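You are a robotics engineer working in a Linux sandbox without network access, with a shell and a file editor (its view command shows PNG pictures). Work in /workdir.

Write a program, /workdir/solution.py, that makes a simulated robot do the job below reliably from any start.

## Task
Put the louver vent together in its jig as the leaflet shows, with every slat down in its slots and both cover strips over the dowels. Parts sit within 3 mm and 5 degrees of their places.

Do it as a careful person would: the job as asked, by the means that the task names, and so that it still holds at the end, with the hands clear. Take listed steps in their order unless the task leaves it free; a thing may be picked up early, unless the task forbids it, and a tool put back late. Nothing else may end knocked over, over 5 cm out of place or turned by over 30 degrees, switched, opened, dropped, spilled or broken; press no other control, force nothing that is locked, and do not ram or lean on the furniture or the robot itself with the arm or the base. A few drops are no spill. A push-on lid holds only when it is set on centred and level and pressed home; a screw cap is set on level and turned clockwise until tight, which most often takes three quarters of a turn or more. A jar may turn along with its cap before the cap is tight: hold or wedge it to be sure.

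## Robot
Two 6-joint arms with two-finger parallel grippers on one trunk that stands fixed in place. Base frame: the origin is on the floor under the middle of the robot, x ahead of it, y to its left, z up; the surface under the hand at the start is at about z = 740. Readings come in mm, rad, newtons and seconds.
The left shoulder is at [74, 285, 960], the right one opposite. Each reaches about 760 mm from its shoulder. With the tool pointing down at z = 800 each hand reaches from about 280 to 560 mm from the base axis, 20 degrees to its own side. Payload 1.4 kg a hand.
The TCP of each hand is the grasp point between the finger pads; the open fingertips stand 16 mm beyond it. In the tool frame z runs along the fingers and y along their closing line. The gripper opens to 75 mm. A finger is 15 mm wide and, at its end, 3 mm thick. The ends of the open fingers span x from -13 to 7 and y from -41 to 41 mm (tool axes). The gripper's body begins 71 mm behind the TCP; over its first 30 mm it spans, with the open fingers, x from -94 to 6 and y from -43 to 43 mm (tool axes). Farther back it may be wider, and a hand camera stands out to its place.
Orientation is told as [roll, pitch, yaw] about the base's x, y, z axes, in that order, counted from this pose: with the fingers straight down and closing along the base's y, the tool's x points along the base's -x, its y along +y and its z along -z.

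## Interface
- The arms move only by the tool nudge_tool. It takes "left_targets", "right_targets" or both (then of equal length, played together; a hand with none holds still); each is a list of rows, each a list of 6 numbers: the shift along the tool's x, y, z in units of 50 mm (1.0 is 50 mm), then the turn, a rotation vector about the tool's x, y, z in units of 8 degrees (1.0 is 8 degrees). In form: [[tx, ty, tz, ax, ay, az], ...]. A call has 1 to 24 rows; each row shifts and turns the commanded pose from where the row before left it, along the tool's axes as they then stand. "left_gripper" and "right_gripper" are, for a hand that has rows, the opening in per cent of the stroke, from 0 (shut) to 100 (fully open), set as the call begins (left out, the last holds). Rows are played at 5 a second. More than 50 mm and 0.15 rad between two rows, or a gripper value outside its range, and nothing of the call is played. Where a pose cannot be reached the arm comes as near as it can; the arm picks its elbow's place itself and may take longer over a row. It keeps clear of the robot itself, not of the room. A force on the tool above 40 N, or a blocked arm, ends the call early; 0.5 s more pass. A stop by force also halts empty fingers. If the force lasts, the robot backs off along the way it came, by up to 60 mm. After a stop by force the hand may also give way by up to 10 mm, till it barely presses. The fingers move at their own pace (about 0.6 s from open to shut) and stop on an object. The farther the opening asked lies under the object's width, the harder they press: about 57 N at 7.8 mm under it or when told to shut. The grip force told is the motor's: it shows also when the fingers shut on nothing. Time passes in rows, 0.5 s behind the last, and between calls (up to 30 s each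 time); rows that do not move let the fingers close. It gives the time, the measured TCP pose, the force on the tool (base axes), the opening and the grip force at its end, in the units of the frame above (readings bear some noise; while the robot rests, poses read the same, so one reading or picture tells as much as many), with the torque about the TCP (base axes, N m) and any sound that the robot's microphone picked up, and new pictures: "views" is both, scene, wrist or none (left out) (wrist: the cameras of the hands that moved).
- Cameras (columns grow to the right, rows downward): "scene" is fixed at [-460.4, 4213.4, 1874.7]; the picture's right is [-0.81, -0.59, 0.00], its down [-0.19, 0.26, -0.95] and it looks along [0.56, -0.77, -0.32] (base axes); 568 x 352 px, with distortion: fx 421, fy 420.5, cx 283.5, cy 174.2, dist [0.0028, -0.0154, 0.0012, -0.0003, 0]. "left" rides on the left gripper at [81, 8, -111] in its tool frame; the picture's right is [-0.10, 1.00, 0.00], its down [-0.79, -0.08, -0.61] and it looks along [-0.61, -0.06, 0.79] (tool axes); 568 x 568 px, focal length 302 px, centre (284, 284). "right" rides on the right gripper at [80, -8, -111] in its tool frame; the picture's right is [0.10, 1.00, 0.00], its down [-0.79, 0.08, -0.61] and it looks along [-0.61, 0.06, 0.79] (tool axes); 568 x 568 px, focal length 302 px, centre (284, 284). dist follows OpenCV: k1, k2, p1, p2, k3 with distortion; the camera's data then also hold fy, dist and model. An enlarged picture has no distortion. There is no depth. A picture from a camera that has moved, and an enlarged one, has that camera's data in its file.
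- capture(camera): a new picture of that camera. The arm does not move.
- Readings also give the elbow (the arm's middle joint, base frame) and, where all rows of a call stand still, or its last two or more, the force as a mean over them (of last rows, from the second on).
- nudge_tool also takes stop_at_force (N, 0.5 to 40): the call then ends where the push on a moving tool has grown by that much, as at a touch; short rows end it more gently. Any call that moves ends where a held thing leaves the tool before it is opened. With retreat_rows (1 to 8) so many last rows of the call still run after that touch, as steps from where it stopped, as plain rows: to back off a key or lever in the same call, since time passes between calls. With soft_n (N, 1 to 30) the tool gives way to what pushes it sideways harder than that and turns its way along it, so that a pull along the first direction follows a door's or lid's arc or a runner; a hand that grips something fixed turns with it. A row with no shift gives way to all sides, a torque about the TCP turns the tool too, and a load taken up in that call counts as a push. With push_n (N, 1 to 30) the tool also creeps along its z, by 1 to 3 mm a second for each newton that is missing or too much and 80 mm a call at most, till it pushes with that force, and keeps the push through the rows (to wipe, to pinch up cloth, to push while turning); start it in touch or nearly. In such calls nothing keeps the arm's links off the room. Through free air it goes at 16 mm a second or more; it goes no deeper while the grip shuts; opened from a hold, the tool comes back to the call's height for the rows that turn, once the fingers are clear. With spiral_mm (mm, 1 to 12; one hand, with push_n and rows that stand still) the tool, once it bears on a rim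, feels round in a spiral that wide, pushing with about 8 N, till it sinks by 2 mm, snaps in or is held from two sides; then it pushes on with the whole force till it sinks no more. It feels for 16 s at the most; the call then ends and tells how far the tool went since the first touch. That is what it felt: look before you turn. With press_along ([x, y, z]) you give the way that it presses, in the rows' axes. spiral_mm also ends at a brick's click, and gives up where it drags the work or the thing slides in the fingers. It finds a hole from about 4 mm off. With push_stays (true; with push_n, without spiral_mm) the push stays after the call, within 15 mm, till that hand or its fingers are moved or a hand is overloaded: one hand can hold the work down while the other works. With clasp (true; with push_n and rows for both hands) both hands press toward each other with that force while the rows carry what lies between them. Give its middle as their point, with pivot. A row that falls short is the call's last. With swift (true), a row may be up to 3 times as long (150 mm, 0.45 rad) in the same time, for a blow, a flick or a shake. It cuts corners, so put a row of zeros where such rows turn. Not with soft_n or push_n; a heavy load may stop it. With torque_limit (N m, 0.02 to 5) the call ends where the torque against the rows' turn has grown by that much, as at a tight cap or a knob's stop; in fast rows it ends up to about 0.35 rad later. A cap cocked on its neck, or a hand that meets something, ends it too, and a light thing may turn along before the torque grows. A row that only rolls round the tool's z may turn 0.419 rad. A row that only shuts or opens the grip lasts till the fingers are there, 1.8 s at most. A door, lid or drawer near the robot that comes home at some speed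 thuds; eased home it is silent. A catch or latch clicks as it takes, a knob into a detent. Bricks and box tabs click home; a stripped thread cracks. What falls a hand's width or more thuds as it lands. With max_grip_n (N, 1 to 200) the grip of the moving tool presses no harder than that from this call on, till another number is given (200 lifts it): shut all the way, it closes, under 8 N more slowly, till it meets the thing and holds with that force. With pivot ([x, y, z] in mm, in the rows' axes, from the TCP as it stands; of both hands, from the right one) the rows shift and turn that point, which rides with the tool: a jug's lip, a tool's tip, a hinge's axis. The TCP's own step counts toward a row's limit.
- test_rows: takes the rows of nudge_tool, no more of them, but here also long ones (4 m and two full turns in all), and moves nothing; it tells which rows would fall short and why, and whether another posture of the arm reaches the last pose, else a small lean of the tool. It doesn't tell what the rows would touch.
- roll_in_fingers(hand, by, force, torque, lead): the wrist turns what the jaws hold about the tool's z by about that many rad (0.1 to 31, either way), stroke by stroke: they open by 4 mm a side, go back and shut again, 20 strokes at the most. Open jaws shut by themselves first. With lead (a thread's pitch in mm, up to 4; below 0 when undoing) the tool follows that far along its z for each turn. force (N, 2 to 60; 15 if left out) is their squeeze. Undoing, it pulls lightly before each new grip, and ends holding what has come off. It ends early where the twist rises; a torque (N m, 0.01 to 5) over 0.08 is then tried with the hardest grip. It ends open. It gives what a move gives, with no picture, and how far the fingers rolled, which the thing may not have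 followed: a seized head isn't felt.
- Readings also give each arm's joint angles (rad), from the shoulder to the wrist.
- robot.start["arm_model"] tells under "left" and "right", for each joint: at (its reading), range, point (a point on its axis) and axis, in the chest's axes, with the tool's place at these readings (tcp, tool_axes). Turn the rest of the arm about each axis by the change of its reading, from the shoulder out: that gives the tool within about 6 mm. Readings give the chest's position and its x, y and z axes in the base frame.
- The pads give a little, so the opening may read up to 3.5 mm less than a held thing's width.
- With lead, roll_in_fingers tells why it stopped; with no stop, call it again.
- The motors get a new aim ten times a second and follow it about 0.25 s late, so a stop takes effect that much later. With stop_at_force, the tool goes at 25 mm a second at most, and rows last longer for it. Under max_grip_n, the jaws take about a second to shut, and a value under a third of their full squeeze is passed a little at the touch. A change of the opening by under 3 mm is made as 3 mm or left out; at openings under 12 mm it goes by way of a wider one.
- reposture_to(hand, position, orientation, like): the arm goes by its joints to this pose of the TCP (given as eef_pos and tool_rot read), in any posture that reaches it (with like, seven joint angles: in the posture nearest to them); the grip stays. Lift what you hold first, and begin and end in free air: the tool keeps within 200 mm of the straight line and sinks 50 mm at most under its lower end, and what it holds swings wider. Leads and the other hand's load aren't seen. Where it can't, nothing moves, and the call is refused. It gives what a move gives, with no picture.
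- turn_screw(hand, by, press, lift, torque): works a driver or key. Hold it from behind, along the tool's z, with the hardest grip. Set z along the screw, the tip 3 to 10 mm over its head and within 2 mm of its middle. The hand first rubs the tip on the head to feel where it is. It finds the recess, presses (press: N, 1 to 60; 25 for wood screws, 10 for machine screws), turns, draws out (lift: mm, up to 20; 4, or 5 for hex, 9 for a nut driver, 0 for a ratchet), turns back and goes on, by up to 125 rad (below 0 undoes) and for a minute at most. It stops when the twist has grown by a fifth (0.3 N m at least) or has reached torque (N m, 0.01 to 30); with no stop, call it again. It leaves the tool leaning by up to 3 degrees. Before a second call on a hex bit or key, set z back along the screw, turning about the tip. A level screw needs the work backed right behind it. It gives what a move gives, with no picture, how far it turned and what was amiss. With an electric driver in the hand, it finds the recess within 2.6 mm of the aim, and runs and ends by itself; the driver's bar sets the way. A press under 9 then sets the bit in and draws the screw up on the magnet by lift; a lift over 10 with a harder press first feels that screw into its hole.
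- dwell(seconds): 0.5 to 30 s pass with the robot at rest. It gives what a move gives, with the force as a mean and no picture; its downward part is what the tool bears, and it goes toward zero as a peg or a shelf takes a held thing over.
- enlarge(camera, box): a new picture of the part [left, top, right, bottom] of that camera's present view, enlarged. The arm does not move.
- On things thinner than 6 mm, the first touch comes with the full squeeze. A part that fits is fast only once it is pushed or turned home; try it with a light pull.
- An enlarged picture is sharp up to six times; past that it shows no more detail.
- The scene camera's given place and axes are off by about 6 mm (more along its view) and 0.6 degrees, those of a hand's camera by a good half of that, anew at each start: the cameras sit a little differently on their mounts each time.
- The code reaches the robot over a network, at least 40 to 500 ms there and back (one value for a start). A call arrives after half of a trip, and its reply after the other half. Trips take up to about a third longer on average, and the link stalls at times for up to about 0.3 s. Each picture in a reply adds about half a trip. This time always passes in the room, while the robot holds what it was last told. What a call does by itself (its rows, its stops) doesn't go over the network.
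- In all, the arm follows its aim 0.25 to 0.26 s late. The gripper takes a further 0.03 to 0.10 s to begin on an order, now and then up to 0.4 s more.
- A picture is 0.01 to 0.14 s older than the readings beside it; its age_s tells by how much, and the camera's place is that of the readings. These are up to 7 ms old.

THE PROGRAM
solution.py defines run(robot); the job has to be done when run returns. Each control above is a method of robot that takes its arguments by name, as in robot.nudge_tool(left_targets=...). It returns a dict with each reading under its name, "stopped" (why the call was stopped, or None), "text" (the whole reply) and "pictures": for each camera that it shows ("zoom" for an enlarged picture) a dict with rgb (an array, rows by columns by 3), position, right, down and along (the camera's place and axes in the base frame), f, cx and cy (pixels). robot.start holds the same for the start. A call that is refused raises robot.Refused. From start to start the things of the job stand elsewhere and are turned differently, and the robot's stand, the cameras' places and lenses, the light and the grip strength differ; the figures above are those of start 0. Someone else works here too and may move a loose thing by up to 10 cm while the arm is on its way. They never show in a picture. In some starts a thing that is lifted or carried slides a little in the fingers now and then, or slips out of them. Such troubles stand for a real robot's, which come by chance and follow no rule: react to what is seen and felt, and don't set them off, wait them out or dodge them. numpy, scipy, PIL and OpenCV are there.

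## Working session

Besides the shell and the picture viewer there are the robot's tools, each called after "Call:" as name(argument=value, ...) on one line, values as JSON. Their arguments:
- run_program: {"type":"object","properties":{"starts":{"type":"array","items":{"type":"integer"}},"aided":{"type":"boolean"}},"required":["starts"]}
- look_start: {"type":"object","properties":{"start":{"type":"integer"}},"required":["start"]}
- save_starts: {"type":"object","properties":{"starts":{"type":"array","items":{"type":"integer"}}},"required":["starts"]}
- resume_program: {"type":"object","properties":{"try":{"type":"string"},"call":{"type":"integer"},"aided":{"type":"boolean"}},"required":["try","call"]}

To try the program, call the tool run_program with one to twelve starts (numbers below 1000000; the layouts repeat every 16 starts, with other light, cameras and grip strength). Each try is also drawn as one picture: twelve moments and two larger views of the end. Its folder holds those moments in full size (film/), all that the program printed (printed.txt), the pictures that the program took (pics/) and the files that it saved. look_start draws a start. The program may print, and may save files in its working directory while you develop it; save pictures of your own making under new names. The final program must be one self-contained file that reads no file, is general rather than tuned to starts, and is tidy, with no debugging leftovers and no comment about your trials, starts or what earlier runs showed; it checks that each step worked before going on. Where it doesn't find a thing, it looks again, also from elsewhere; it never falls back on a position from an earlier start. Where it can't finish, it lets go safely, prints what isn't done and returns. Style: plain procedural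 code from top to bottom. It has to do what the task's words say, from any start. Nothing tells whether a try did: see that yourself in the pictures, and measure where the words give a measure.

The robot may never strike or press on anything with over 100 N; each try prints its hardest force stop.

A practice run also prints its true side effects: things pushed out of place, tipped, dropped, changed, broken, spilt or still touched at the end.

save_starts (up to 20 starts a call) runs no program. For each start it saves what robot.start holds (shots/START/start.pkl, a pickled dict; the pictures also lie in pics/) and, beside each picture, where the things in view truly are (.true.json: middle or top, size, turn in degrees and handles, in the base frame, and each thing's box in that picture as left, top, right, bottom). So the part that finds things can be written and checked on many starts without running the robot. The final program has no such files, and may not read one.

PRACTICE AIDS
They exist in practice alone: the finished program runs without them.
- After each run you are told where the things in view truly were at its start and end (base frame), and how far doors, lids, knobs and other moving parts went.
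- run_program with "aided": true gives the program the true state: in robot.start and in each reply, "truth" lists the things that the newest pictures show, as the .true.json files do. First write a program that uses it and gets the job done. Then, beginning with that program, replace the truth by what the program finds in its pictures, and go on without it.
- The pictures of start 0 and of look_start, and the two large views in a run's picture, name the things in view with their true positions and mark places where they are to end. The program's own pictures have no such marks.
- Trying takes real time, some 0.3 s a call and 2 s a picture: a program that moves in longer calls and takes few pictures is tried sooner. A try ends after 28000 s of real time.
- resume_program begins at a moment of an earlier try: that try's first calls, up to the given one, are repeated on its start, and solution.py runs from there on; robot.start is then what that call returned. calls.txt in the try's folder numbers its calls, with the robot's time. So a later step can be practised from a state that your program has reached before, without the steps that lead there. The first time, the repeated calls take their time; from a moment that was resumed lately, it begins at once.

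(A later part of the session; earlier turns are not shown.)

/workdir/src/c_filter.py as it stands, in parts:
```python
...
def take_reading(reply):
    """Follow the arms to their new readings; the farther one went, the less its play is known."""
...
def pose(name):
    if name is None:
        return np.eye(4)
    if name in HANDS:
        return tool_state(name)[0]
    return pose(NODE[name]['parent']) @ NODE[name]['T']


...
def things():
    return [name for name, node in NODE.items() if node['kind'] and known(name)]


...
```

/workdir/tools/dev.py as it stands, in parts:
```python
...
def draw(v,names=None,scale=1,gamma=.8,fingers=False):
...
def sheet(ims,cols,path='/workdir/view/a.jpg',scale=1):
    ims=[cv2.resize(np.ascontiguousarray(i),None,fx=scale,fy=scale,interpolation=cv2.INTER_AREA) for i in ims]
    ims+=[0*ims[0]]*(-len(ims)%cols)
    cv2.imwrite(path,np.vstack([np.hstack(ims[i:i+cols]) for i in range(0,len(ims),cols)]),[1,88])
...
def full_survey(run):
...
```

```bash
cd /workdir; cat src/c_filter.py src/d_vision.py
```

```text
# ---------------------------------------------------------------- the filter
# Each node is a frame that hangs on a parent: the floor (None), a hand or another node. Its error
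# is a twist in its own axes. A hand's true pose follows from its reading and the arm's errors.

PLAY = spread(0.8, 0.14)       # what the arm's error model leaves over at any one posture
LENS = {'left': (81, 8, -111), 'right': (81, -8, -111)}


def new_states(sigmas):
    P = JOB['P']
    JOB['P'] = np.pad(P, (0, len(sigmas)))
    at = slice(len(P), len(P) + len(sigmas))
    JOB['P'][at, at] = np.diag(np.square(sigmas))
    return at


def set_node(name, parent, T, sigmas, kind=None):
    """Make a node, or start it afresh, at the pose T in its parent's frame."""
    if name not in NODE:
        NODE[name] = dict(at=new_states(sigmas), kind=kind)
    at, P = NODE[name]['at'], JOB['P']
    P[at], P[:, at] = 0, 0
    P[at, at] = np.diag(np.square(sigmas))
    NODE[name].update(parent=parent, T=T, known=True)


def loosen(name, sigmas):
    at = NODE[name]['at']
    JOB['P'][at, at] += np.diag(np.square(sigmas))


def start_filter(start):
    JOB.update(P=np.zeros((0, 0)), rng=np.random.default_rng(1))
    for hand in HANDS:
        learn_arm(start, hand)
        ARM[hand].update(read=reading(start, hand), at=new_states([0.035] * 6 + [0, 0.002, 0.003, 0.025, 0.025, 0.02]))
        set_node(hand + ' base', None, np.eye(4), np.zeros(6))
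        root = adjoint(frame(ARM[hand]['base'] + UP * ARM[hand]['shoulder'][1])) * spread(6, 1.2)
        JOB['P'][-6:, -6:] = root @ root.T
        set_node(hand + ' play', None, np.eye(4), PLAY)
        mount = inv(ARM[hand]['read']) @ camera_pose(start['pictures'][hand])
        set_node(hand + ' camera', hand, mount, spread(3, 0.45))
    take_reading(start)


def reading(reply, hand):
    R = Rotation.from_euler('xyz', reply[hand + '_tool_rot']).as_matrix() @ np.diag([-1.0, 1.0, -1.0])
    return frame(reply[hand + '_eef_pos'], R)


def camera_pose(picture):
    axes = np.c_[picture['right'], picture['down'], picture['along']]
    return frame(picture['position'], Rotation.from_matrix(axes).as_matrix())


def take_reading(reply):
    """Follow the arms to their new readings; the farther one went, the less its play is known."""
    JOB['reply'] = {key: value for key, value in reply.items() if key != 'pictures'}
    for hand in HANDS:
        arm, play = ARM[hand], NODE[hand + ' play']
        T = reading(reply, hand)
        mm, degrees = gap(arm['read'], T)
        keep = np.exp(-mm / 250 - degrees / 45)
        play['T'] = twist(keep * untwist(play['T']))
        JOB['P'][play['at']] *= keep
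        JOB['P'][:, play['at']] *= keep
        loosen(hand + ' play', PLAY * np.sqrt(1 - keep ** 2))
        arm.update(read=T, angles=angles(hand, T)[0], width=reply[hand + '_width'], true=None)


def tool_state(hand):
    arm = ARM[hand]
    if arm['true'] is None:
        T, points, axes = true_pose(hand, arm['angles'])
        joints = np.c_[np.cross(points, axes), axes].T
        arm['true'] = T, np.c_[joints, joints * weight_torques(hand, arm['angles'])]
    return arm['true']


def pose(name):
    if name is None:
        return np.eye(4)
    if name in HANDS:
        return tool_state(name)[0]
    return pose(NODE[name]['parent']) @ NODE[name]['T']


def influence(name):
    """How a frame's pose in the room moves with each state of the filter."""
    if name is None:
        return np.zeros((6, len(JOB['P'])))
    if name in HANDS:
        B = influence(name + ' base')
        B[:, NODE[name + ' play']['at']] = adjoint(pose(name))
        B[:, ARM[name]['at']] = tool_state(name)[1]
        return B
    B = influence(NODE[name]['parent'])
    B[:, NODE[name]['at']] += adjoint(pose(name))
    return B


def relation(name, other, offset=np.eye(4)):
    """How the twist of a frame against another moves with the states, in the first one's axes."""
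    return adjoint(inv(pose(name) @ offset)) @ (influence(name) - influence(other))


def absorb(A, H, g, floor):
    """Take in a measurement of the twist A x, given by its information H and gradient g."""
    P = JOB['P']
    PA = P @ A.T
    K = PA @ np.linalg.inv(np.eye(6) + H @ (A @ PA + np.diag(floor ** 2)))
    dx = K @ g
    P -= K @ H @ PA.T
    JOB['P'] = (P + P.T) / 2
    for node in NODE.values():
        node['T'] = node['T'] @ twist(dx[node['at']])
    for arm in ARM.values():
        arm.update(errors=arm['errors'] + dx[arm['at']], true=None)


def snapshot():
    return JOB['P'].copy(), {k: dict(v) for k, v in NODE.items()}, {k: dict(v) for k, v in ARM.items()}


def restore(saved):
    JOB['P'] = saved[0].copy()
    for table, kept in zip((NODE, ARM), saved[1:]):
        table.clear()
        table.update({k: dict(v) for k, v in kept.items()})


def known(name):
    return name is None or name in HANDS or NODE[name]['known'] and known(NODE[name]['parent'])


def things():
    return [name for name, node in NODE.items() if node['kind'] and known(name)]


def family(name):
    """A thing and what stands in it."""
    return [name] + [n for n, node in NODE.items() if node['parent'] == name and node['known']]


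# ---------------------------------------------------------------- fitting edges to pictures

FREE_ROWS = 392                # below this row the hand's own body fills its picture
FIT_FLOOR = spread(0.12, 0.04)


def make_view(hand, picture):
    rgb = np.asarray(picture['rgb'])
    return dict(hand=hand, reply=JOB['reply'], f=picture['f'], centre=np.array([picture['cx'], picture['cy']]) - 0.5,
                log=np.log(rgb.astype(np.float32) + 12), horizon=(FREE_ROWS - 284) / 302)


def project(view, points):
    return view['f'] * points[..., :2] / np.maximum(points[..., 2:], 1) + view['centre']


def in_picture(view, points, border=4):
    pixels = project(view, points)
    inside = ((pixels > border) & (pixels < len(view['log']) - 1 - border)).all(-1)
    return inside & (points[..., 2] > 30) & (points[..., 1] < view['horizon'] * points[..., 2])


def finger_offsets(width):
    return {'finger+': shift(y=width / 2), 'finger-': shift(y=-width / 2)}


def hand_bodies(T, width, own=False):
    """What a hand hides, as pose, kind and margin."""
    bodies = [(T @ offset, kind, 2.0) for kind, offset in finger_offsets(width).items()]
    return bodies if own else bodies + [(T, 'palm', 2.0)]


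def bodies_in_room(hand):
    bodies = [(pose(name), NODE[name]['kind'], -0.3) for name in things()]
    for h in HANDS:
        bodies += hand_bodies(pose(h), ARM[h]['width'], h == hand)
    return bodies


def hidden(eye, points, bodies):
    """True where the line of sight from the eye to a point passes through a body."""
    hit = np.zeros(len(points), bool)
    rays = unit(points - eye)
    for T, kind, margin in bodies:
        model, to = MODEL[kind], T[:3, 3] - eye
        near = ~hit & (to @ to - np.maximum(rays @ to, 0) ** 2 < 1.1 * model['half'] @ model['half'])
        if near.any():
            normals = model['solids'][..., :3]
            outside = normals @ (-to @ T[:3, :3]) + model['solids'][..., 3] - margin
            rate = np.einsum('nk,spk->nsp', (points[near] - eye) @ T[:3, :3], normals)
            t = -outside / np.where(np.abs(rate) < 1e-9, 1e-9, rate)
            enter, leave = np.where(rate <= -1e-9, t, 0).max(2), np.where(rate > -1e-9, t, 1).min(2)
            hit[near] = (np.maximum(enter, 0) < np.minimum(leave, 1)).any(1)
    return hit


def model_edges(kind, T, eye):
    """Edge samples of a thing in its own frame; those of a dowel depend on where it is seen from."""
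    if kind != 'dowel':
        return MODEL[kind]['edges']
    x, y, z = put(inv(T), [eye])[0]
    t = np.radians([-50, -25, 0, 25, 50])
    edges = [MODEL[kind]['edges']]
    for end in (-1, 1):
        side = -1 if x * end > 29 else 1
        radius, reach = (3.2, 29) if abs(x - 29 * end) < np.hypot(y, z) else (5, 27)
        edges.append(np.c_[triple(end * reach, radius * np.sin(t), side * radius * np.cos(t)),
                           triple(0, np.cos(t), -side * np.sin(t)), 1 + 0 * t])
    edges = np.vstack(edges)
    R = turn([np.arctan2(-y, z), 0, 0])
    return np.c_[edges[:, :3] @ R.T, edges[:, 3:6] @ R.T, edges[:, 6]]


def visible_edges(view, C, kind, T, bodies):
    """The samples that the camera at C sees, their pixels and normals, and how a twist moves them."""
    edges = model_edges(kind, T, C[:3, 3])
    seen = inv(C) @ T
    edges = edges[in_picture(view, put(seen, edges[:, :3]))]
    edges = edges[~hidden(C[:3, 3], put(T, edges[:, :3]), bodies)]
    points = put(seen, edges[:, :3])
    tangents = project(view, points + edges[:, 3:6] @ seen[:3, :3].T) - project(view, points)
    long = np.linalg.norm(tangents, axis=1) > 0.15 * view['f'] / points[:, 2]
    edges, points, tangents = edges[long], points[long], unit(tangents[long])
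    normals = np.c_[-tangents[:, 1], tangents[:, 0]]
    pull = np.c_[normals, -(normals * points[:, :2]).sum(1) / points[:, 2]] * view['f'] / points[:, 2:]
    pull = pull @ seen[:3, :3]
    return edges, project(view, points), normals, np.c_[pull, np.cross(edges[:, :3], pull)]


def sample(image, pixels):
    flat = pixels.reshape(len(pixels), -1, 2).astype(np.float32)
    values = cv2.remap(image, flat[..., 0], flat[..., 1], cv2.INTER_LINEAR, borderMode=cv2.BORDER_REPLICATE)
    return values.reshape(pixels.shape[:-1] + image.shape[2:])


def edge_peaks(view, pixels, normals, reach, blur, inward=None):
    """Offsets and strengths of the clearest steps along each normal; with inward, of steps to red."""
    steps = np.arange(-reach - 3, reach + 3.1, 0.5)
    along = pixels[:, None] + steps[:, None] * normals[:, None]
    sideways = 1.5 * np.c_[normals[:, 1], -normals[:, 0]][:, None]
    profile = sum(sample(view['log'], along + s * sideways) for s in (-1, 0, 1)) / 3
    slope = gaussian_filter1d(profile, 2 * blur, axis=1, order=1)[:, 6:-6] * 2 * blur / 0.9
    if inward is None:
        slope = np.sqrt((slope ** 2).mean(2))
    else:
        slope = 2 * (slope[..., 0] - slope[..., 1]) * np.sign((normals * inward).sum(1, keepdims=True))
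    inner = slope[:, 1:-1]
    tops = np.where((inner > slope[:, :-2]) & (inner >= slope[:, 2:]) & (inner > 0.012), inner, 0)
    j = np.argsort(-tops, axis=1)[:, :3 + reach // 6]
    a, b, c, height = (np.take_along_axis(v, j, 1) for v in (slope[:, :-2], inner, slope[:, 2:], tops))
    offsets = (j + 1 + np.clip(0.5 * (a - c) / np.minimum(a - 2 * b + c, -1e-9), -0.5, 0.5)) / 2 - reach
    return offsets, height ** 2 / (height ** 2 + 0.04 ** 2)


def best_draw(offsets, strengths, weights, A, reach, fine):
    """The draw z of the prior whose shifts A z meet the most edges, by annealed sampling."""
    rng, steps = JOB['rng'], np.arange(-reach, reach + 0.1, 0.5)
    rows = np.arange(len(A)) * (len(steps) + 2)
    draws = rng.standard_normal((1500, 6))
    draws[0] = 0
    width = max(np.sqrt((A ** 2).sum(1).mean()) / 3, fine)
    while True:
        table = (strengths[..., None] * np.exp(-0.5 * ((offsets[..., None] - steps) / width) ** 2)).max(1)
        table = np.pad(table * weights[:, None], ((0, 0), (1, 1))).ravel()
        stride = np.linalg.cholesky(np.linalg.inv(3 * A.T @ A / len(A) / width ** 2 + 4 * np.eye(6)))
        for _ in range(2):
            bins = np.clip(np.rint(2 * (draws @ A.T + reach)).astype(int) + 1, 0, len(steps) + 1)
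            score = table[bins + rows].sum(1) - 0.7 * (draws ** 2).sum(1)
            best = draws[np.argsort(-score)[:20]]
            draws = np.repeat(best, 20, 0) + rng.standard_normal((400, 6)) @ stride.T * rng.uniform(0.2, 1.2, (400, 1))
            draws[::20] = best
        if width <= fine:
            return best[0]
        width = max(width / 1.7, fine)


def fit_edges(view, C, kind, T, prior, bodies):
    """Fit one model to a view. Gives the measurement and how well the edges bear it out, or None."""
    d, own = np.zeros(6), [] if kind.startswith('finger') else [kind]
    for first in (True, False):
        moved = T @ twist(d)
        edges, pixels, normals, J = visible_edges(view, C, kind, moved, bodies + [(moved, k, -0.3) for k in own])
        if len(edges) < 10:
            return None
        weights = edges[:, 6]
        scale = view['f'] / np.median(put(inv(C) @ moved, edges[:, :3])[:, 2])
        fine = np.hypot(0.7, 0.3 * scale)
        doubt = np.sqrt(np.einsum('ni,ij,nj->n', J, prior, J).mean()) if first else 0
        reach = int(np.clip(3 * doubt + 3 * fine, 4, 70))
        inward = project(view, (inv(C) @ moved)[:3, 3]) - pixels if kind == 'dowel' else None
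        offsets, strengths = edge_peaks(view, pixels, normals, reach, np.hypot(0.85, 0.25 * scale), inward)
        offsets += (J @ d)[:, None]
        if doubt > fine:
            root = np.linalg.cholesky(prior)
            d = root @ best_draw(offsets, strengths, weights, J @ root, reach, 1.2 * fine)
        for width in fine * np.array([1.5, 1.2, 1, 1, 1]):
            near = strengths * np.exp(-0.5 * ((offsets - (J @ d)[:, None]) / width) ** 2)
            total = near.sum(1)
            borne = total / (total + 0.15)
            W = J.T * (borne * weights / (1.3 * width) ** 2)
            H, g = W @ J, W @ ((near * offsets).sum(1) / np.maximum(total, 1e-12))
            d = prior @ np.linalg.solve(np.eye(6) + H @ prior, g)
        if np.abs(J @ d).max() < 2 * fine:
            break
    met = near.max(1)
    crosswise = np.abs(J[:, 0]) > 0.5 * np.linalg.norm(J[:, :3], axis=1)
    tally = np.array([[weights[part] @ met[part], weights[part].sum()] for part in (~crosswise, crosswise)])
    return dict(H=H, g=g, twist=d, tally=tally)


def support(tally):
    return tally[:, 0].sum() / (tally[:, 1].sum() + 3)


def measure(view, name, least=0.42):
    """Fit a thing to a view and take the fit in if the picture bears it out. Gives the edge tally."""
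    camera, kind, T = view['hand'] + ' camera', NODE[name]['kind'], pose(name)
    C = pose(camera)
    if not in_picture(view, put(inv(C) @ T, MODEL[kind]['edges'][::2, :3])).any():
        return np.zeros((2, 2))
    A = relation(name, camera)
    bodies = [b for b in bodies_in_room(view['hand']) if b[1] != kind or not np.array_equal(b[0], T)]
    fit = fit_edges(view, C, kind, T, A @ JOB['P'] @ A.T + np.diag(FIT_FLOOR ** 2), bodies)
    if fit is None:
        return np.zeros((2, 2))
    if support(fit['tally']) > least:
        absorb(A, fit['H'], fit['g'], FIT_FLOOR)
    return fit['tally']


def measure_all(view, names=None):
    """Fit the things to a view, those that the camera's place is best fixed by first."""
    take_reading(view['reply'])
    C = inv(pose(view['hand'] + ' camera'))

    def worth(name):
        edges = MODEL[NODE[name]['kind']]['edges']
        own = JOB['P'][NODE[name]['at'], NODE[name]['at']]
        sure = 1 if name == 'jig' else 1 / (1 + np.trace(own[:3, :3]))
        return sure * in_picture(view, put(C @ pose(name), edges[:, :3])).sum()

    names = [n for n in things() if n not in ('leaflet', 'comb', 'block')] if names is None else names
    return {name: measure(view, name) for name in sorted(names, key=worth, reverse=True)}


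# ---------------------------------------------------------------- finding things

def on_level(view, C, pixels, height):
    """Where the rays through these pixels meet a level plane."""
    rays = np.concatenate([(pixels - view['centre']) / view['f'], np.ones(pixels.shape[:-1] + (1,))], -1) @ C[:3, :3].T
    return C[:3, 3] + rays * (height - C[2, 3]) / np.minimum(rays[..., 2:], -1e-3)


def off_stops(points):
    """How far points in the jig's frame lie beside the middle lines of its stops."""
    x, y = np.abs(points[..., 0]) - STOP[0] - 8.5, np.abs(points[..., 1]) - STOP[1] - 8.5
    return np.minimum(np.hypot(x - np.clip(x, -63, 0), y), np.hypot(x, y - np.clip(y, -53, 0)))


def sight_jig(view):
    """Lay the stops over the red pixels of a view, then fit the jig's edges. True if they hold."""
    take_reading(view['reply'])
    saved, camera, rng = snapshot(), view['hand'] + ' camera', JOB['rng']
    r, g, b = cv2.split(cv2.GaussianBlur(view['log'], (0, 0), 0.7))
    pixels = np.argwhere((r - 2 * g + b)[:FREE_ROWS] > 0.4)[:, ::-1]
    ground = on_level(view, pose(camera), pixels, TABLE + BOARD + 10)
    near = np.flatnonzero(np.hypot(ground[:, 0], ground[:, 1]) < 1000)
    if len(near) < 200:
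        return False
    near = rng.choice(near, 150, p=unit(np.linalg.norm(ground[near] - pose(camera)[:3, 3], axis=1)) ** 2)
    if 'jig' not in NODE:
        middle = np.percentile(ground[near], [10, 90], axis=0).mean(0)
        set_node('jig', None, shift(*middle[:2], TABLE), spread((70, 70, 0), (0, 0, 15)), 'jig')
    A, eye = relation('jig', camera), inv(pose('jig')) @ pose(camera)
    rays = np.c_[(pixels[near] - view['centre']) / view['f'], np.ones(len(near))]
    root = np.linalg.cholesky(A @ JOB['P'] @ A.T)
    draws = rng.standard_normal((6000, 6))
    for width in np.geomspace(40, 7, 14):
        eyes = inv(twist(draws @ root.T)) @ eye
        way = rays @ np.swapaxes(eyes[:, :3, :3], 1, 2)
        hits = eyes[:, None, :3, 3] + way * (BOARD + 10 - eyes[:, None, 2:3, 3]) / np.minimum(way[..., 2:], -1e-3)
        score = np.exp(-0.5 * (off_stops(hits) / width) ** 2).sum(1) - 0.6 * (draws ** 2).sum(1)
        order = np.argsort(-score)[:60]
        best, hits = draws[order], hits[order[0]]
        draws = best[rng.integers(60, size=1200)] + rng.multivariate_normal(np.zeros(6), 0.7 * np.cov(best.T), 1200)
    met = hits[off_stops(hits) < 14]
    if (np.bincount((met[:, :2] > 0) @ [1, 2], minlength=4) > 4).sum() >= 3:
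        seen, H = inv(eye) @ twist(root @ best[0]), np.diag(spread(5, 1.5) ** -2.0)
        for last in (False, False, True):
            P = JOB['P'].copy()
            absorb(relation('jig', camera), H, H @ untwist(inv(pose('jig')) @ pose(camera) @ seen), FIT_FLOOR)
            JOB['P'] = JOB['P'] if last else P
        if support(measure(view, 'jig')) > 0.5:
            return True
    restore(saved)
    return False


def prepare_search(view):
    """Straight segments of a view, and how strongly it shows an edge of each of eight directions."""
    if 'segments' in view:
        return
    smooth = cv2.GaussianBlur(view['log'], (0, 0), 0.8)
    gx, gy = (cv2.Sobel(smooth, cv2.CV_32F, a, 1 - a) / 8 for a in (1, 0))
    xx, xy, yy = (cv2.GaussianBlur((a * b).mean(2), (0, 0), 0.8) for a, b in ((gx, gx), (gx, gy), (gy, gy)))
    maps = []
    for t in np.arange(8) * np.pi / 4:
        power = np.maximum(1.5 * ((xx - yy) * np.cos(t) + 2 * xy * np.sin(t)) - (xx + yy) / 2, 0)
        maps.append(cv2.GaussianBlur(power / (power + 0.045 ** 2), (0, 0), 1.0))
    free = np.ones(xx.shape, np.uint8)
    free[int(view['centre'][1] + view['horizon'] * view['f']):] = 0
    camera = inv(NODE[view['hand'] + ' camera']['T'])
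    for side in (-1, 1):
        points = finger_points(side) + (0, side * view['reply'][view['hand'] + '_width'] / 2, 0)
        cv2.fillConvexPoly(free, cv2.convexHull(project(view, put(camera, points)).astype(np.int32)), 0)
    free = cv2.erode(free, np.ones((9, 9), np.uint8), borderValue=0)
    view['maps'] = np.where(free, np.array(maps), -1).astype(np.float16)
    warm = smooth[..., 0] - smooth[..., 1]
    around = cv2.medianBlur(np.clip(100 * warm + 100, 0, 255).astype(np.uint8), 41) / 100 - 1
    warmth = np.clip((warm - np.maximum(around, np.percentile(warm[free > 0], 60))) / 0.13, 0, 1)
    warmth[cv2.dilate((smooth @ np.float32([1, -2, 1]) > 0.45).astype(np.uint8), np.ones((5, 5))) > 0] = 0
    view['warmth'] = np.where(free, warmth, -1).astype(np.float16)
    grey = cv2.normalize(smooth.mean(2), None, 0, 255, cv2.NORM_MINMAX).astype(np.uint8)
    found = cv2.createLineSegmentDetector(cv2.LSD_REFINE_STD, 0.8, 0.6, 1.2).detect(grey)[0]
    ends = np.zeros((0, 2, 2)) if found is None else found.reshape(-1, 2, 2).astype(float)
    middle = np.clip(ends.mean(1), 0, len(free) - 1).astype(int)
    view['segments'] = ends[(np.linalg.norm(ends[:, 0] - ends[:, 1], axis=1) > 20) & (free[middle[:, 1], middle[:, 0]] > 0)]


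def top_outline(name, rest):
    """About a hundred samples of the upper edges of a thing at rest, with those of the slats in it."""
    kind, rows = NODE[name]['kind'], []
    members = [(rest, kind)]
    if kind == 'comb':
        members = [(rest @ NODE[n]['T'], 'slat') for n in family(name)[1:]]
    for T, kind in members:
        edges = model_edges(kind, T, T[:3, 3] + 1000 * UP)
        edges = np.c_[put(T, edges[:, :3]), edges[:, 3:6] @ T[:3, :3].T, edges[:, 6]]
        upper = (edges[:, 2] > T[2, 3] - 0.1) & (np.abs(edges[:, 5]) < 0.1)
        rows.append(edges[upper | (kind == 'leaflet')])
    edges = np.vstack(rows)
    lengthwise = np.abs(edges[:, 3]) > 0.99
    level = edges[lengthwise, 2].max()
    guides = np.unique(np.round(edges[lengthwise & (edges[:, 2] > level - 0.1), 1], 1))
    guides = guides if len(members) > 1 else guides[[0, -1]]
    edges[:, 6] = np.where(lengthwise, 0.6 / lengthwise.sum(), 0.4 / max((~lengthwise).sum(), 1))
    edges = edges[JOB['rng'].permutation(len(edges))[:100]]
    return edges, guides, level


def look_up(maps, layer, pixels):
    pixels = np.clip(np.rint(pixels), 0, maps.shape[1] - 1).astype(int)
    return maps[layer, pixels[..., 1], pixels[..., 0]].astype(np.float32)


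def outline_score(view, C, edges, T):
    """Evidence of a view for an outline at each pose, and the share of it that the view shows."""
    seen = inv(C) @ T
    pixels = project(view, put(seen, edges[:, :3]))
    tangents = project(view, put(seen, edges[:, :3] + edges[:, 3:6])) - pixels
    way = np.rint(np.arctan2(tangents[..., 0], -tangents[..., 1]) * 8 / np.pi).astype(int) % 8
    value = look_up(view['maps'], way, pixels)
    weights = edges[:, 6] / edges[:, 6].sum()
    return np.maximum(value, 0) @ weights, (value >= 0) @ weights


def distinct(places, score, count, mm, degrees):
    """The best places, no two of them alike."""
    kept, order = [], np.argsort(-score)[:3000]
    while len(order) and len(kept) < count:
        kept.append(order[0])
        d = places[order] - places[order[0]]
        order = order[(np.hypot(d[:, 0], d[:, 1]) > mm) | (np.abs((d[:, 2] + 180) % 360 - 180) > degrees)]
    return places[kept], score[kept]


def level_pose(places, height):
    return shift(places[:, 0], places[:, 1], height) @ spin(z=places[:, 2])


def places_by_edges(name, views, cameras, rest, height):
    """Lay the outline along the straight segments of each view. Gives the places and their judge."""
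    edges, guides, level = top_outline(name, rest)
    half, found = np.abs(edges[:, 0]).max(), [np.zeros((0, 3))]
    turns = (0, 180) if 'stile' in name or name == 'comb' else (0,)
    for view, C in zip(views, cameras):
        places = []
        for a, b in on_level(view, C, view['segments'], height + level)[..., :2] @ [1, 1j]:
            spare = half + 8 - abs(b - a) / 2
            if 0 < spare < 0.8 * half + 8 and abs(a + b) < 2200:
                slide, guide, flip = grid(np.arange(-spare, spare, 4), guides, turns)
                yaw = np.angle(b - a) + np.radians(flip)
                middle = (a + b) / 2 + (slide - 1j * guide) * np.exp(1j * yaw)
                places.append(np.c_[middle.real, middle.imag, np.degrees(yaw)])
        if places:
            places = vacant(name, np.vstack(places), rest, height)
            value, share = outline_score(view, C, edges[:50], level_pose(places, height))
            found.append(distinct(places, (value + 0.06) / (share + 0.4), 25, 8, 3)[0])

    def judge(places):
        T = level_pose(places, height)
        value, share = np.sum([outline_score(view, C, edges, T) for view, C in zip(views, cameras)], 0)
        return (value + 0.06) / (share + 0.6)

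    return np.vstack(found), judge


def places_by_colour(name, views, cameras, rest, height):
    """Dowels are redder than the wood round them. Gives places for them or their block, and the judge."""
    axis = triple([10, -4, 23] if name == 'block' else [0, -22, 22], 0, 0)
    members = [NODE[n]['T'] for n in family(name)[1:]] or [np.eye(4)]
    spots = np.vstack([put(rest @ T, axis) for T in members])

    def evidence(points):
        value = np.array([look_up(view['warmth'][None], 0, project(view, put(inv(C), points)))
                          for view, C in zip(views, cameras)])
        return np.maximum(value, 0).sum(0) / ((value >= 0).sum(0) + 0.6)

    def judge(places):
        value = evidence(put(level_pose(places, height), spots)).reshape(len(places), len(members), 3)
        return (value.mean(2) + value.min(2)).mean(1) / 2

    cells = triple(*grid(np.arange(120, 900, 3), np.arange(-750, 750, 3), height + spots[0, 2]))
    cells = distinct(cells, evidence(cells), 150, 4, 1)[0]
    k, yaw = grid(np.arange(len(cells)), np.arange(0, 360, 3))
    middle = cells[k] @ [1, 1j, 0] - (spots[0] @ [1, 1j, 0]) * np.exp(1j * np.radians(yaw))
    return vacant(name, np.c_[middle.real, middle.imag, yaw], rest, height), judge


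def likely_places(name, views, rest, floor):
    """The poses, with their scores, at which a thing lying on this floor fits all the views best."""
    half, cameras = MODEL[NODE[name]['kind']]['half'], []
    height = floor + np.abs(rest[2, :3]) @ half
    for view in views:
        take_reading(view['reply'])
        prepare_search(view)
        cameras.append(pose(view['hand'] + ' camera'))
    method = places_by_colour if NODE[name]['kind'] in ('dowel', 'block') else places_by_edges
    places, judge = method(name, views, cameras, rest, height)
    if not len(places):
        return []
    for count, stride in ((40, 3.0), (20, 2.0), (10, 1.0)):
        places = np.repeat(distinct(places, judge(places), count, 10, 4)[0], 20, 0)
        steps = JOB['rng'].standard_normal(places.shape) * stride * (1, 1, 30 / half[0])
        places = places + steps * (np.arange(len(places)) % 20 > 0)[:, None]
    if 'stile' not in name and len(family(name)) == 1:
        places[:, 2] %= 180
    places, score = distinct(places, judge(places), 5, 14, 5)
    return list(zip(score, level_pose(places, height) @ rest))


def vacant(name, places, rest, height):
    """Those places at which a thing would be clear of the other things."""
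    half = np.abs(rest[:3, :3]) @ MODEL[NODE[name]['kind']]['half']
    foot = triple(*grid(np.linspace(-0.9, 0.9, 5), (-0.7, 0.7), -1)) * half + 3 * UP
    places = places[(places[:, 0] > 100) & (np.abs(places[:, 1]) < 900)]
    for other in things():
        if other not in family(name):
            T, size = pose(other), MODEL[NODE[other]['kind']]['half']
            near = np.hypot(*(places[:, :2] - T[:2, 3]).T) < np.linalg.norm(half) + np.linalg.norm(size)
            points = put(inv(T) @ level_pose(places[near], height), foot)
            near[near] = (np.abs(points) < size - 1).all(-1).any(-1)
            places = places[~near]
    return places


def rest_on(name, T, mm, degrees):
    """Start a thing afresh at a pose in the room, lying level there."""
    upright = np.abs(T[2, :3]) ** 2
    sigmas = spread(mm + (0.25 - mm) * upright, 0.12 + (degrees - 0.12) * upright)
    set_node(name, 'jig', inv(pose('jig')) @ T, sigmas)


def try_pose(name, T, views):
    """Set a thing at a pose and fit it to the views. Gives the tally of its edges."""
    rest_on(name, T, 2.5, 150 / MODEL[NODE[name]['kind']]['half'][0])
    members = [n for n in family(name) if n not in ('comb', 'block')]
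    return sum(sum(measure_all(view, members).values()) for view in views)


def find(name, views, rests=((np.eye(4), TABLE),), least=0.45):
    """Look for a thing all over these views, in each way that it may lie. True if it was found."""
    NODE[name]['known'] = False
    guesses = sorted((g for rest, floor in rests for g in likely_places(name, views, rest, floor)), key=lambda g: -g[0])
    saved, best = snapshot(), (least, None)
    for rough, T in guesses[:5]:
        if rough > 0.75 * guesses[0][0]:
            tally = try_pose(name, T, views)
            score = (tally[:, 0] / (tally[:, 1] + (8, 4))) @ (0.6, 0.4)
            if score > best[0]:
                best = score, snapshot()
            restore(saved)
    if best[1]:
        restore(best[1])
    JOB['score'] = best[0], guesses[0][0] if guesses else 0
    return bool(best[1])


def tell_stiles_apart(views):
    """The stiles are mirror images: try each at both places, both ways round."""
    names = ('near stile', 'far stile')
    places, saved, fits = [pose(name) for name in names], snapshot(), {}
    for name, k in itertools.product(names, (0, 1)):
        tries = []
        for T in (places[k], places[k] @ spin(z=180)):
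            for other in names:
                NODE[other]['known'] = False
            tries.append((try_pose(name, T, views).sum(0) @ (1, -0.45), T))
            restore(saved)
        fits[name, k] = max(tries, key=lambda t: t[0])
    order = max(((0, 1), (1, 0)), key=lambda ks: sum(fits[key][0] for key in zip(names, ks)))
    JOB['fits'] = [round(f[0]) for f in fits.values()]
    for name in names:
        NODE[name]['known'] = False
    for key in zip(names, order):
        try_pose(key[0], fits[key][1], views)


def list_things():
    """Name all the things of the job; the slats and dowels begin in their holders."""
    for name in ('leaflet', 'comb', 'block', 'near stile', 'far stile', 'rail 1', 'rail 2', 'strip 1', 'strip 2'):
        set_node(name, 'jig', np.eye(4), np.zeros(6), name.rstrip(' 12'))
        NODE[name]['known'] = False
    for k in range(8):
        set_node(f'slat {k + 1}', 'comb', shift(0, 28 * k - 98, 16), spread((1, 0.4, 0.2), (1.5, 0.1, 0.3)), 'slat')
    for k in range(4):
        set_node(f'dowel {k + 1}', 'block', shift(45 * k - 67.5, 0, 23) @ spin(y=-90),
                 spread((0.2, 0.6, 0.6), (0, 1.5, 1.5)), 'dowel')
```

```bash
cd /workdir; cat tools/dev.py; tail -n 80 solution.py
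```

```text
import os,sys,glob,pickle,time
os.environ['OMP_NUM_THREADS']=os.environ['OPENBLAS_NUM_THREADS']='1'
for _f in sorted(glob.glob('/workdir/src/*.py')): exec(compile(open(_f).read(),_f,'exec'))
np.set_printoptions(precision=2,suppress=True,linewidth=190)
def rgb_of(v): return np.clip(np.exp(v['log'])-12,0,255).astype(np.uint8)
def draw(v,names=None,scale=1,gamma=.8,fingers=False):
    im=(255*(rgb_of(v)[...,::-1]/255.)**gamma).astype(np.uint8)
    im=cv2.resize(im,None,fx=scale,fy=scale,interpolation=cv2.INTER_CUBIC);C=pose(v['hand']+' camera');B=bodies_in_room(v['hand'])
    L=[(NODE[n]['kind'],pose(n),B) for n in (things() if names is None else names)]
    if fingers: L+=[(k,pose(v['hand'])@o,[]) for k,o in finger_offsets(ARM[v['hand']]['width']).items()]
    for k,T,B in L:
        e,uv,n,J=visible_edges(v,C,k,T,B)
        for p,q in zip((uv+.5)*scale-.5,n):
            t=np.array([q[1],-q[0]])*1.2*scale
            cv2.line(im,tuple(((p-t)*16).astype(int).tolist()),tuple(((p+t)*16).astype(int).tolist()),(0,255,0),1,cv2.LINE_AA,4)
    return im[::-1,::-1]
def sheet(ims,cols,path='/workdir/view/a.jpg',scale=1):
    ims=[cv2.resize(np.ascontiguousarray(i),None,fx=scale,fy=scale,interpolation=cv2.INTER_AREA) for i in ims]
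    ims+=[0*ims[0]]*(-len(ims)%cols)
    cv2.imwrite(path,np.vstack([np.hstack(ims[i:i+cols]) for i in range(0,len(ims),cols)]),[1,88])
def load_survey(run):
    L=pickle.load(open(f'/workdir/runs/{run}/log.pkl','rb'));NODE.clear();ARM.clear();build_models();start_filter(L[0]);V=[]
    for r in L[1:]:
        take_reading(r)
        for h,p in (r.get('pictures') or {}).items(): V.append(make_view(h,p))
    return L,V
def truth_of(L):
    T={}
    for r in L:
        tr=r.get('truth') or []
        for t in (tr['things'] if isinstance(tr,dict) else tr): T[(t['name'],tuple(t['centre']))]=t
    return list(T.values())
def miss(name,TR):
    key=NODE[name]['kind'].split()[-1];c=[t for t in TR if t['name'].endswith(key)]
    if not c: return np.full(2,np.nan)
    d=[pose(name)[:2,3]-t['centre'][:2] for t in c];return min(d,key=np.linalg.norm)
def ortho(v,T,P):
    return sample(rgb_of(v),project(v,put(inv(pose(v['hand']+' camera'))@T,P.reshape(-1,3))).reshape(P.shape[:2]+(2,)))[...,::-1].copy()
def full_survey(run):
    L,V=load_survey(run);sight_jig(V[0]);sight_jig(V[7])
    for v in V: measure_all(v)
    list_things();o=[]
    for n in ('comb','near stile','far stile','strip 1','strip 2','rail 1','rail 2','block','leaflet'):
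        find(n,V,least=.3);o.append(JOB['score'][0])
        if n=='far stile': tell_stiles_apart(V)
    return L,V,np.array(o)
    bend = np.arccos(np.clip((span ** 2 - upper ** 2 - fore ** 2) / (2 * upper * fore), -1, 1))
    lift = -np.arctan2(h, r) - np.arctan2(fore * np.sin(bend), upper + fore * np.cos(bend))
    roll = np.arctan2((x * side).sum(-1), (y * side).sum(-1))
    a = np.stack([np.arctan2(out[..., 1], out[..., 0]), lift, bend, dip - lift - bend, lean, roll], -1)
    return a, upper + fore - span


def forward(hand, a):
    """Tool pose, a point on each joint's axis and those axes, for joint angles."""
    arm = ARM[hand]
    out = triple(np.cos(a[..., 0]), np.sin(a[..., 0]), 0)
    side = np.cross(UP, out)
    points = [arm['base'] + 0 * out, arm['base'] + out * arm['shoulder'][0] + UP * arm['shoulder'][1]]
    for k, length in enumerate(arm['links']):
        dip = a[..., 1:k + 2].sum(-1, keepdims=True)
        link = out * np.cos(dip) - UP * np.sin(dip)
        points.append(points[-1] + length * link)
    lean, roll = a[..., 4:5], a[..., 5:6]
    z = link * np.cos(lean) + side * np.sin(lean)
    across = side * np.cos(lean) - link * np.sin(lean)
    y = across * np.cos(roll) - np.cross(across, z) * np.sin(roll)
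    R = np.stack([np.cross(y, z), y, z], -1)
    axes = np.stack([UP + 0 * out, side, side, side, np.cross(link, side), z], -2)
    return frame(points[-1] - R @ arm['wrist'], R), np.stack(points + points[-1:], -2), axes


def weight_torques(hand, a):
    """Rough torque of the arm's own weight on each joint, in N m."""
    T, points, axes = forward(hand, a)
    centres = [(points[..., k, :] + points[..., k + 1, :]) / 2 for k in (1, 2, 3, 4)]
    centres.append(put(T, [(-25, 0, -85)])[..., 0, :])
    torques = np.zeros(a.shape)
    for k, (centre, kg) in enumerate(zip(centres, (1.3, 1.0, 0.45, 0.4, 0.75))):
        moment = np.cross(centre[..., None, :] - points, -UP * kg * 0.00981)
        torques[..., :k + 2] += (moment * axes).sum(-1)[..., :k + 2]
    return torques


def joint_errors(hand, a):
    errors = ARM[hand]['errors']
    return errors[:6] + errors[6:] * weight_torques(hand, a)


def true_pose(hand, a):
    """Where the tool truly is when the joints read a; also the joints' points and axes."""
    base = NODE[hand + ' base']['T']
    T, points, axes = forward(hand, a + joint_errors(hand, a))
    return base @ T @ NODE[hand + ' play']['T'], put(base, points), axes @ base[:3, :3].T


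def solve(hand, T):
    """The joint readings that truly put the tool at T, and the room left to the arm's limits."""
    arm = ARM[hand]
    a, stretch = angles(hand, inv(NODE[hand + ' base']['T']) @ T @ inv(NODE[hand + ' play']['T']))
    a = a - joint_errors(hand, a)
    upper, fore = arm['links'][:2]
    span = np.sqrt(upper ** 2 + fore ** 2 + 2 * upper * fore * np.cos(np.maximum(a[..., 2], 0)))
    limits = 100 * np.minimum(a - arm['low'], arm['high'] - a)[..., [0, 1, 3, 4, 5]].min(-1) - 6
    folded = 100 * (arm['high'][2] - a[..., 2]) - 10
    return a, np.minimum(np.minimum(stretch, upper + fore - span) - 5, np.minimum(limits, folded))
import pickle
R0=np.diag([-1.,1,-1])
def tp(p,rpy): return frame(p,Rotation.from_euler('xyz',rpy,degrees=True).as_matrix()@R0)
def run(robot):
    LOG=[robot.start];cmd={}
    for h in HANDS:
        learn_arm(robot.start,h);cmd[h]=tp(robot.start[h+'_eef_pos'],np.degrees(robot.start[h+'_tool_rot']))
    for h,p,r in [('right',(300,-280,960),(0,0,0)),('left',(310,100,960),(0,0,0)),('left',(450,130,935),(0,-5,-10)),('left',(420,170,940),(0,10,55)),('left',(440,330,950),(0,5,-65)),('left',(450,380,940),(0,5,60)),('left',(390,470,940),(0,0,20)),('left',(310,420,965),(0,5,0)),
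  ('right',(310,-30,950),(0,-3,20)),('right',(430,-150,935),(0,5,85)),('right',(440,-380,940),(0,10,75)),('right',(480,-260,935),(0,-5,0)),('right',(415,-300,940),(0,10,-55)),('right',(285,-270,960),(0,10,0))]:
        a0=angles(h,cmd[h])[0];a1=angles(h,tp(p,r))[0]
        n=int(np.ceil(max(np.abs(a1-a0).max()/.1,gap(cmd[h],tp(p,r))[0]/40,gap(cmd[h],tp(p,r))[1]/7)))
        Ts=forward(h,np.linspace(a0,a1,n+1))[0];rows=[]
        for T in Ts[1:]:
            rows.append((untwist(inv(cmd[h])@T)/spread(50,8)).tolist());cmd[h]=T
        rows+=[[0.]*6]*3
        while rows:
            q=robot.nudge_tool(**{h+'_targets':rows[:24],h+'_gripper':0},**({'views':'wrist'} if len(rows)<=24 and p[1]!=-280 else {}));rows=rows[24:]
            if 'reach' in q['text']: print('short',p);cmd[h]=tp(q[h+'_eef_pos'],np.degrees(q[h+'_tool_rot']))
        q['cmd']=cmd[h];LOG.append(q)
    pickle.dump(LOG,open('log.pkl','wb'))
```

```bash
cd /workdir; cat > /tmp/t.py <<'E'
exec(open('/workdir/tools/dev.py').read())
L,V,s=full_survey('008_start8')
ims=[]
for k in (0,1,3,5,7,8,9,10,11):
    take_reading(V[k]['reply']);ims.append(draw(V[k],[]))
sheet(ims,3,scale=.9)
for n in things():
    T=pose(n);print(n,T[:3,3],np.degrees(np.arctan2(T[1,0],T[0,0])).round())
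E
python3 /tmp/t.py; ls runs; ls start0/pics; cat shots/0/pics/*right.true.json | head -c 1500
```

```text
jig [355.25  76.69 740.  ] 1.0
leaflet [668.3   97.44 872.47] 94.0
comb [ 296.78 -239.16  749.97] 94.0
block [ 324.45 -401.28  751.02] -19.0
near stile [520.99  87.89 759.03] -88.0
far stile [355.03 347.32 759.07] -6.0
rail 1 [ 493.57 -261.43  758.98] 86.0
rail 2 [ 667.86 -312.35  758.93] 47.0
strip 1 [411.21 441.92 746.03] 1.0
strip 2 [408.8  558.7  745.96] 161.0
slat 1 [ 394.94 -232.32  766.01] 94.0
slat 2 [ 366.8  -234.26  766.  ] 94.0
slat 3 [ 338.83 -236.23  766.02] 94.0
slat 4 [ 310.78 -238.01  766.02] 94.0
slat 5 [ 282.76 -240.01  765.96] 94.0
slat 6 [ 254.78 -242.27  765.99] 94.0
slat 7 [ 226.55 -244.11  765.95] 94.0
slat 8 [ 198.71 -246.17  765.81] 94.0
dowel 1 [ 260.37 -379.11  773.99] -34.0
dowel 2 [ 303.23 -393.88  774.03] -12.0
dowel 3 [ 345.77 -408.73  774.07] 97.0
dowel 4 [ 388.34 -423.45  774.  ] 90.0
002_start1
003_start0
004_start0
005_start0
005_start16
005_start32
006_start16
007_start0
007_start1
007_start2
007_start3
007_start4
007_start5
007_start6
007_start7
008_start10
008_start11
008_start12
008_start13
008_start14
008_start15
008_start8
008_start9
000_left.json
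000_left.png
000_right.json
000_right.png
000_scene.json
000_scene.png
{"time_s": 0.0, "things": [{"name": "slotted stile", "centre": [470.0, 347.0, 759.0], "size": [336.0, 38.0, 38.0], "yaw": 6.0, "tilt": 0, "foot_top_z": [740.0, 778.0]}, {"name": "short rail", "centre": [579.0, -222.0, 759.0], "size": [240.0, 38.0, 38.0], "yaw": -93.0, "tilt": 0, "foot_top_z": [740.0, 778.0], "box": [197, 309, 343, 356]}, {"name": "cover strip", "centre": [470.0, 503.0, 746.0], "size": [336.0, 34.0, 12.0], "yaw": 0.0, "tilt": 0, "foot_top_z": [740.0, 752.0]}, {"name": "slotted stile", "centre": [518.0, 438.0, 759.0], "size": [336.0, 38.0, 38.0], "yaw": -3.0, "tilt": 0, "foot_top_z": [740.0, 778.0]}, {"name": "short rail", "centre": [713.0, -287.0, 759.0], "size": [240.0, 38.0, 38.0], "yaw": 75.0, "tilt": 0, "foot_top_z": [740.0, 778.0], "box": [192, 363, 287, 412]}, {"name": "cover strip", "centre": [543.0, 595.0, 746.0], "size": [336.0, 34.0, 12.0], "yaw": -9.0, "tilt": 0, "foot_top_z": [740.0, 752.0]}, {"name": "louver slat", "centre": [311.0, -199.0, 766.0], "size": [36.0, 183.0, 6.0], "yaw": -179.0, "tilt": 90, "foot_top_z": [748.0, 784.0], "box": [199, 132, 399, 151]}, {"name": "louver slat", "centre": [339.0, -195.0, 766.0], "size": [36.0, 183.0, 6.0], "yaw": -179.0, "tilt": 90, "foot_top_z": [748.0, 784.0], "box": [205, 161, 393, 182]}, {"name": "louver slat", "centre": [367.0, -192.0, 766.0], "size": [36.0, 183.0, 6.0], "yaw": -179.0, "tilt": 90, "foot_top_z": [748.0, 784.0], "box": [209, 187, 388, 209]}, {"name": "louver slat", "centre": [395.0, -189.
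```

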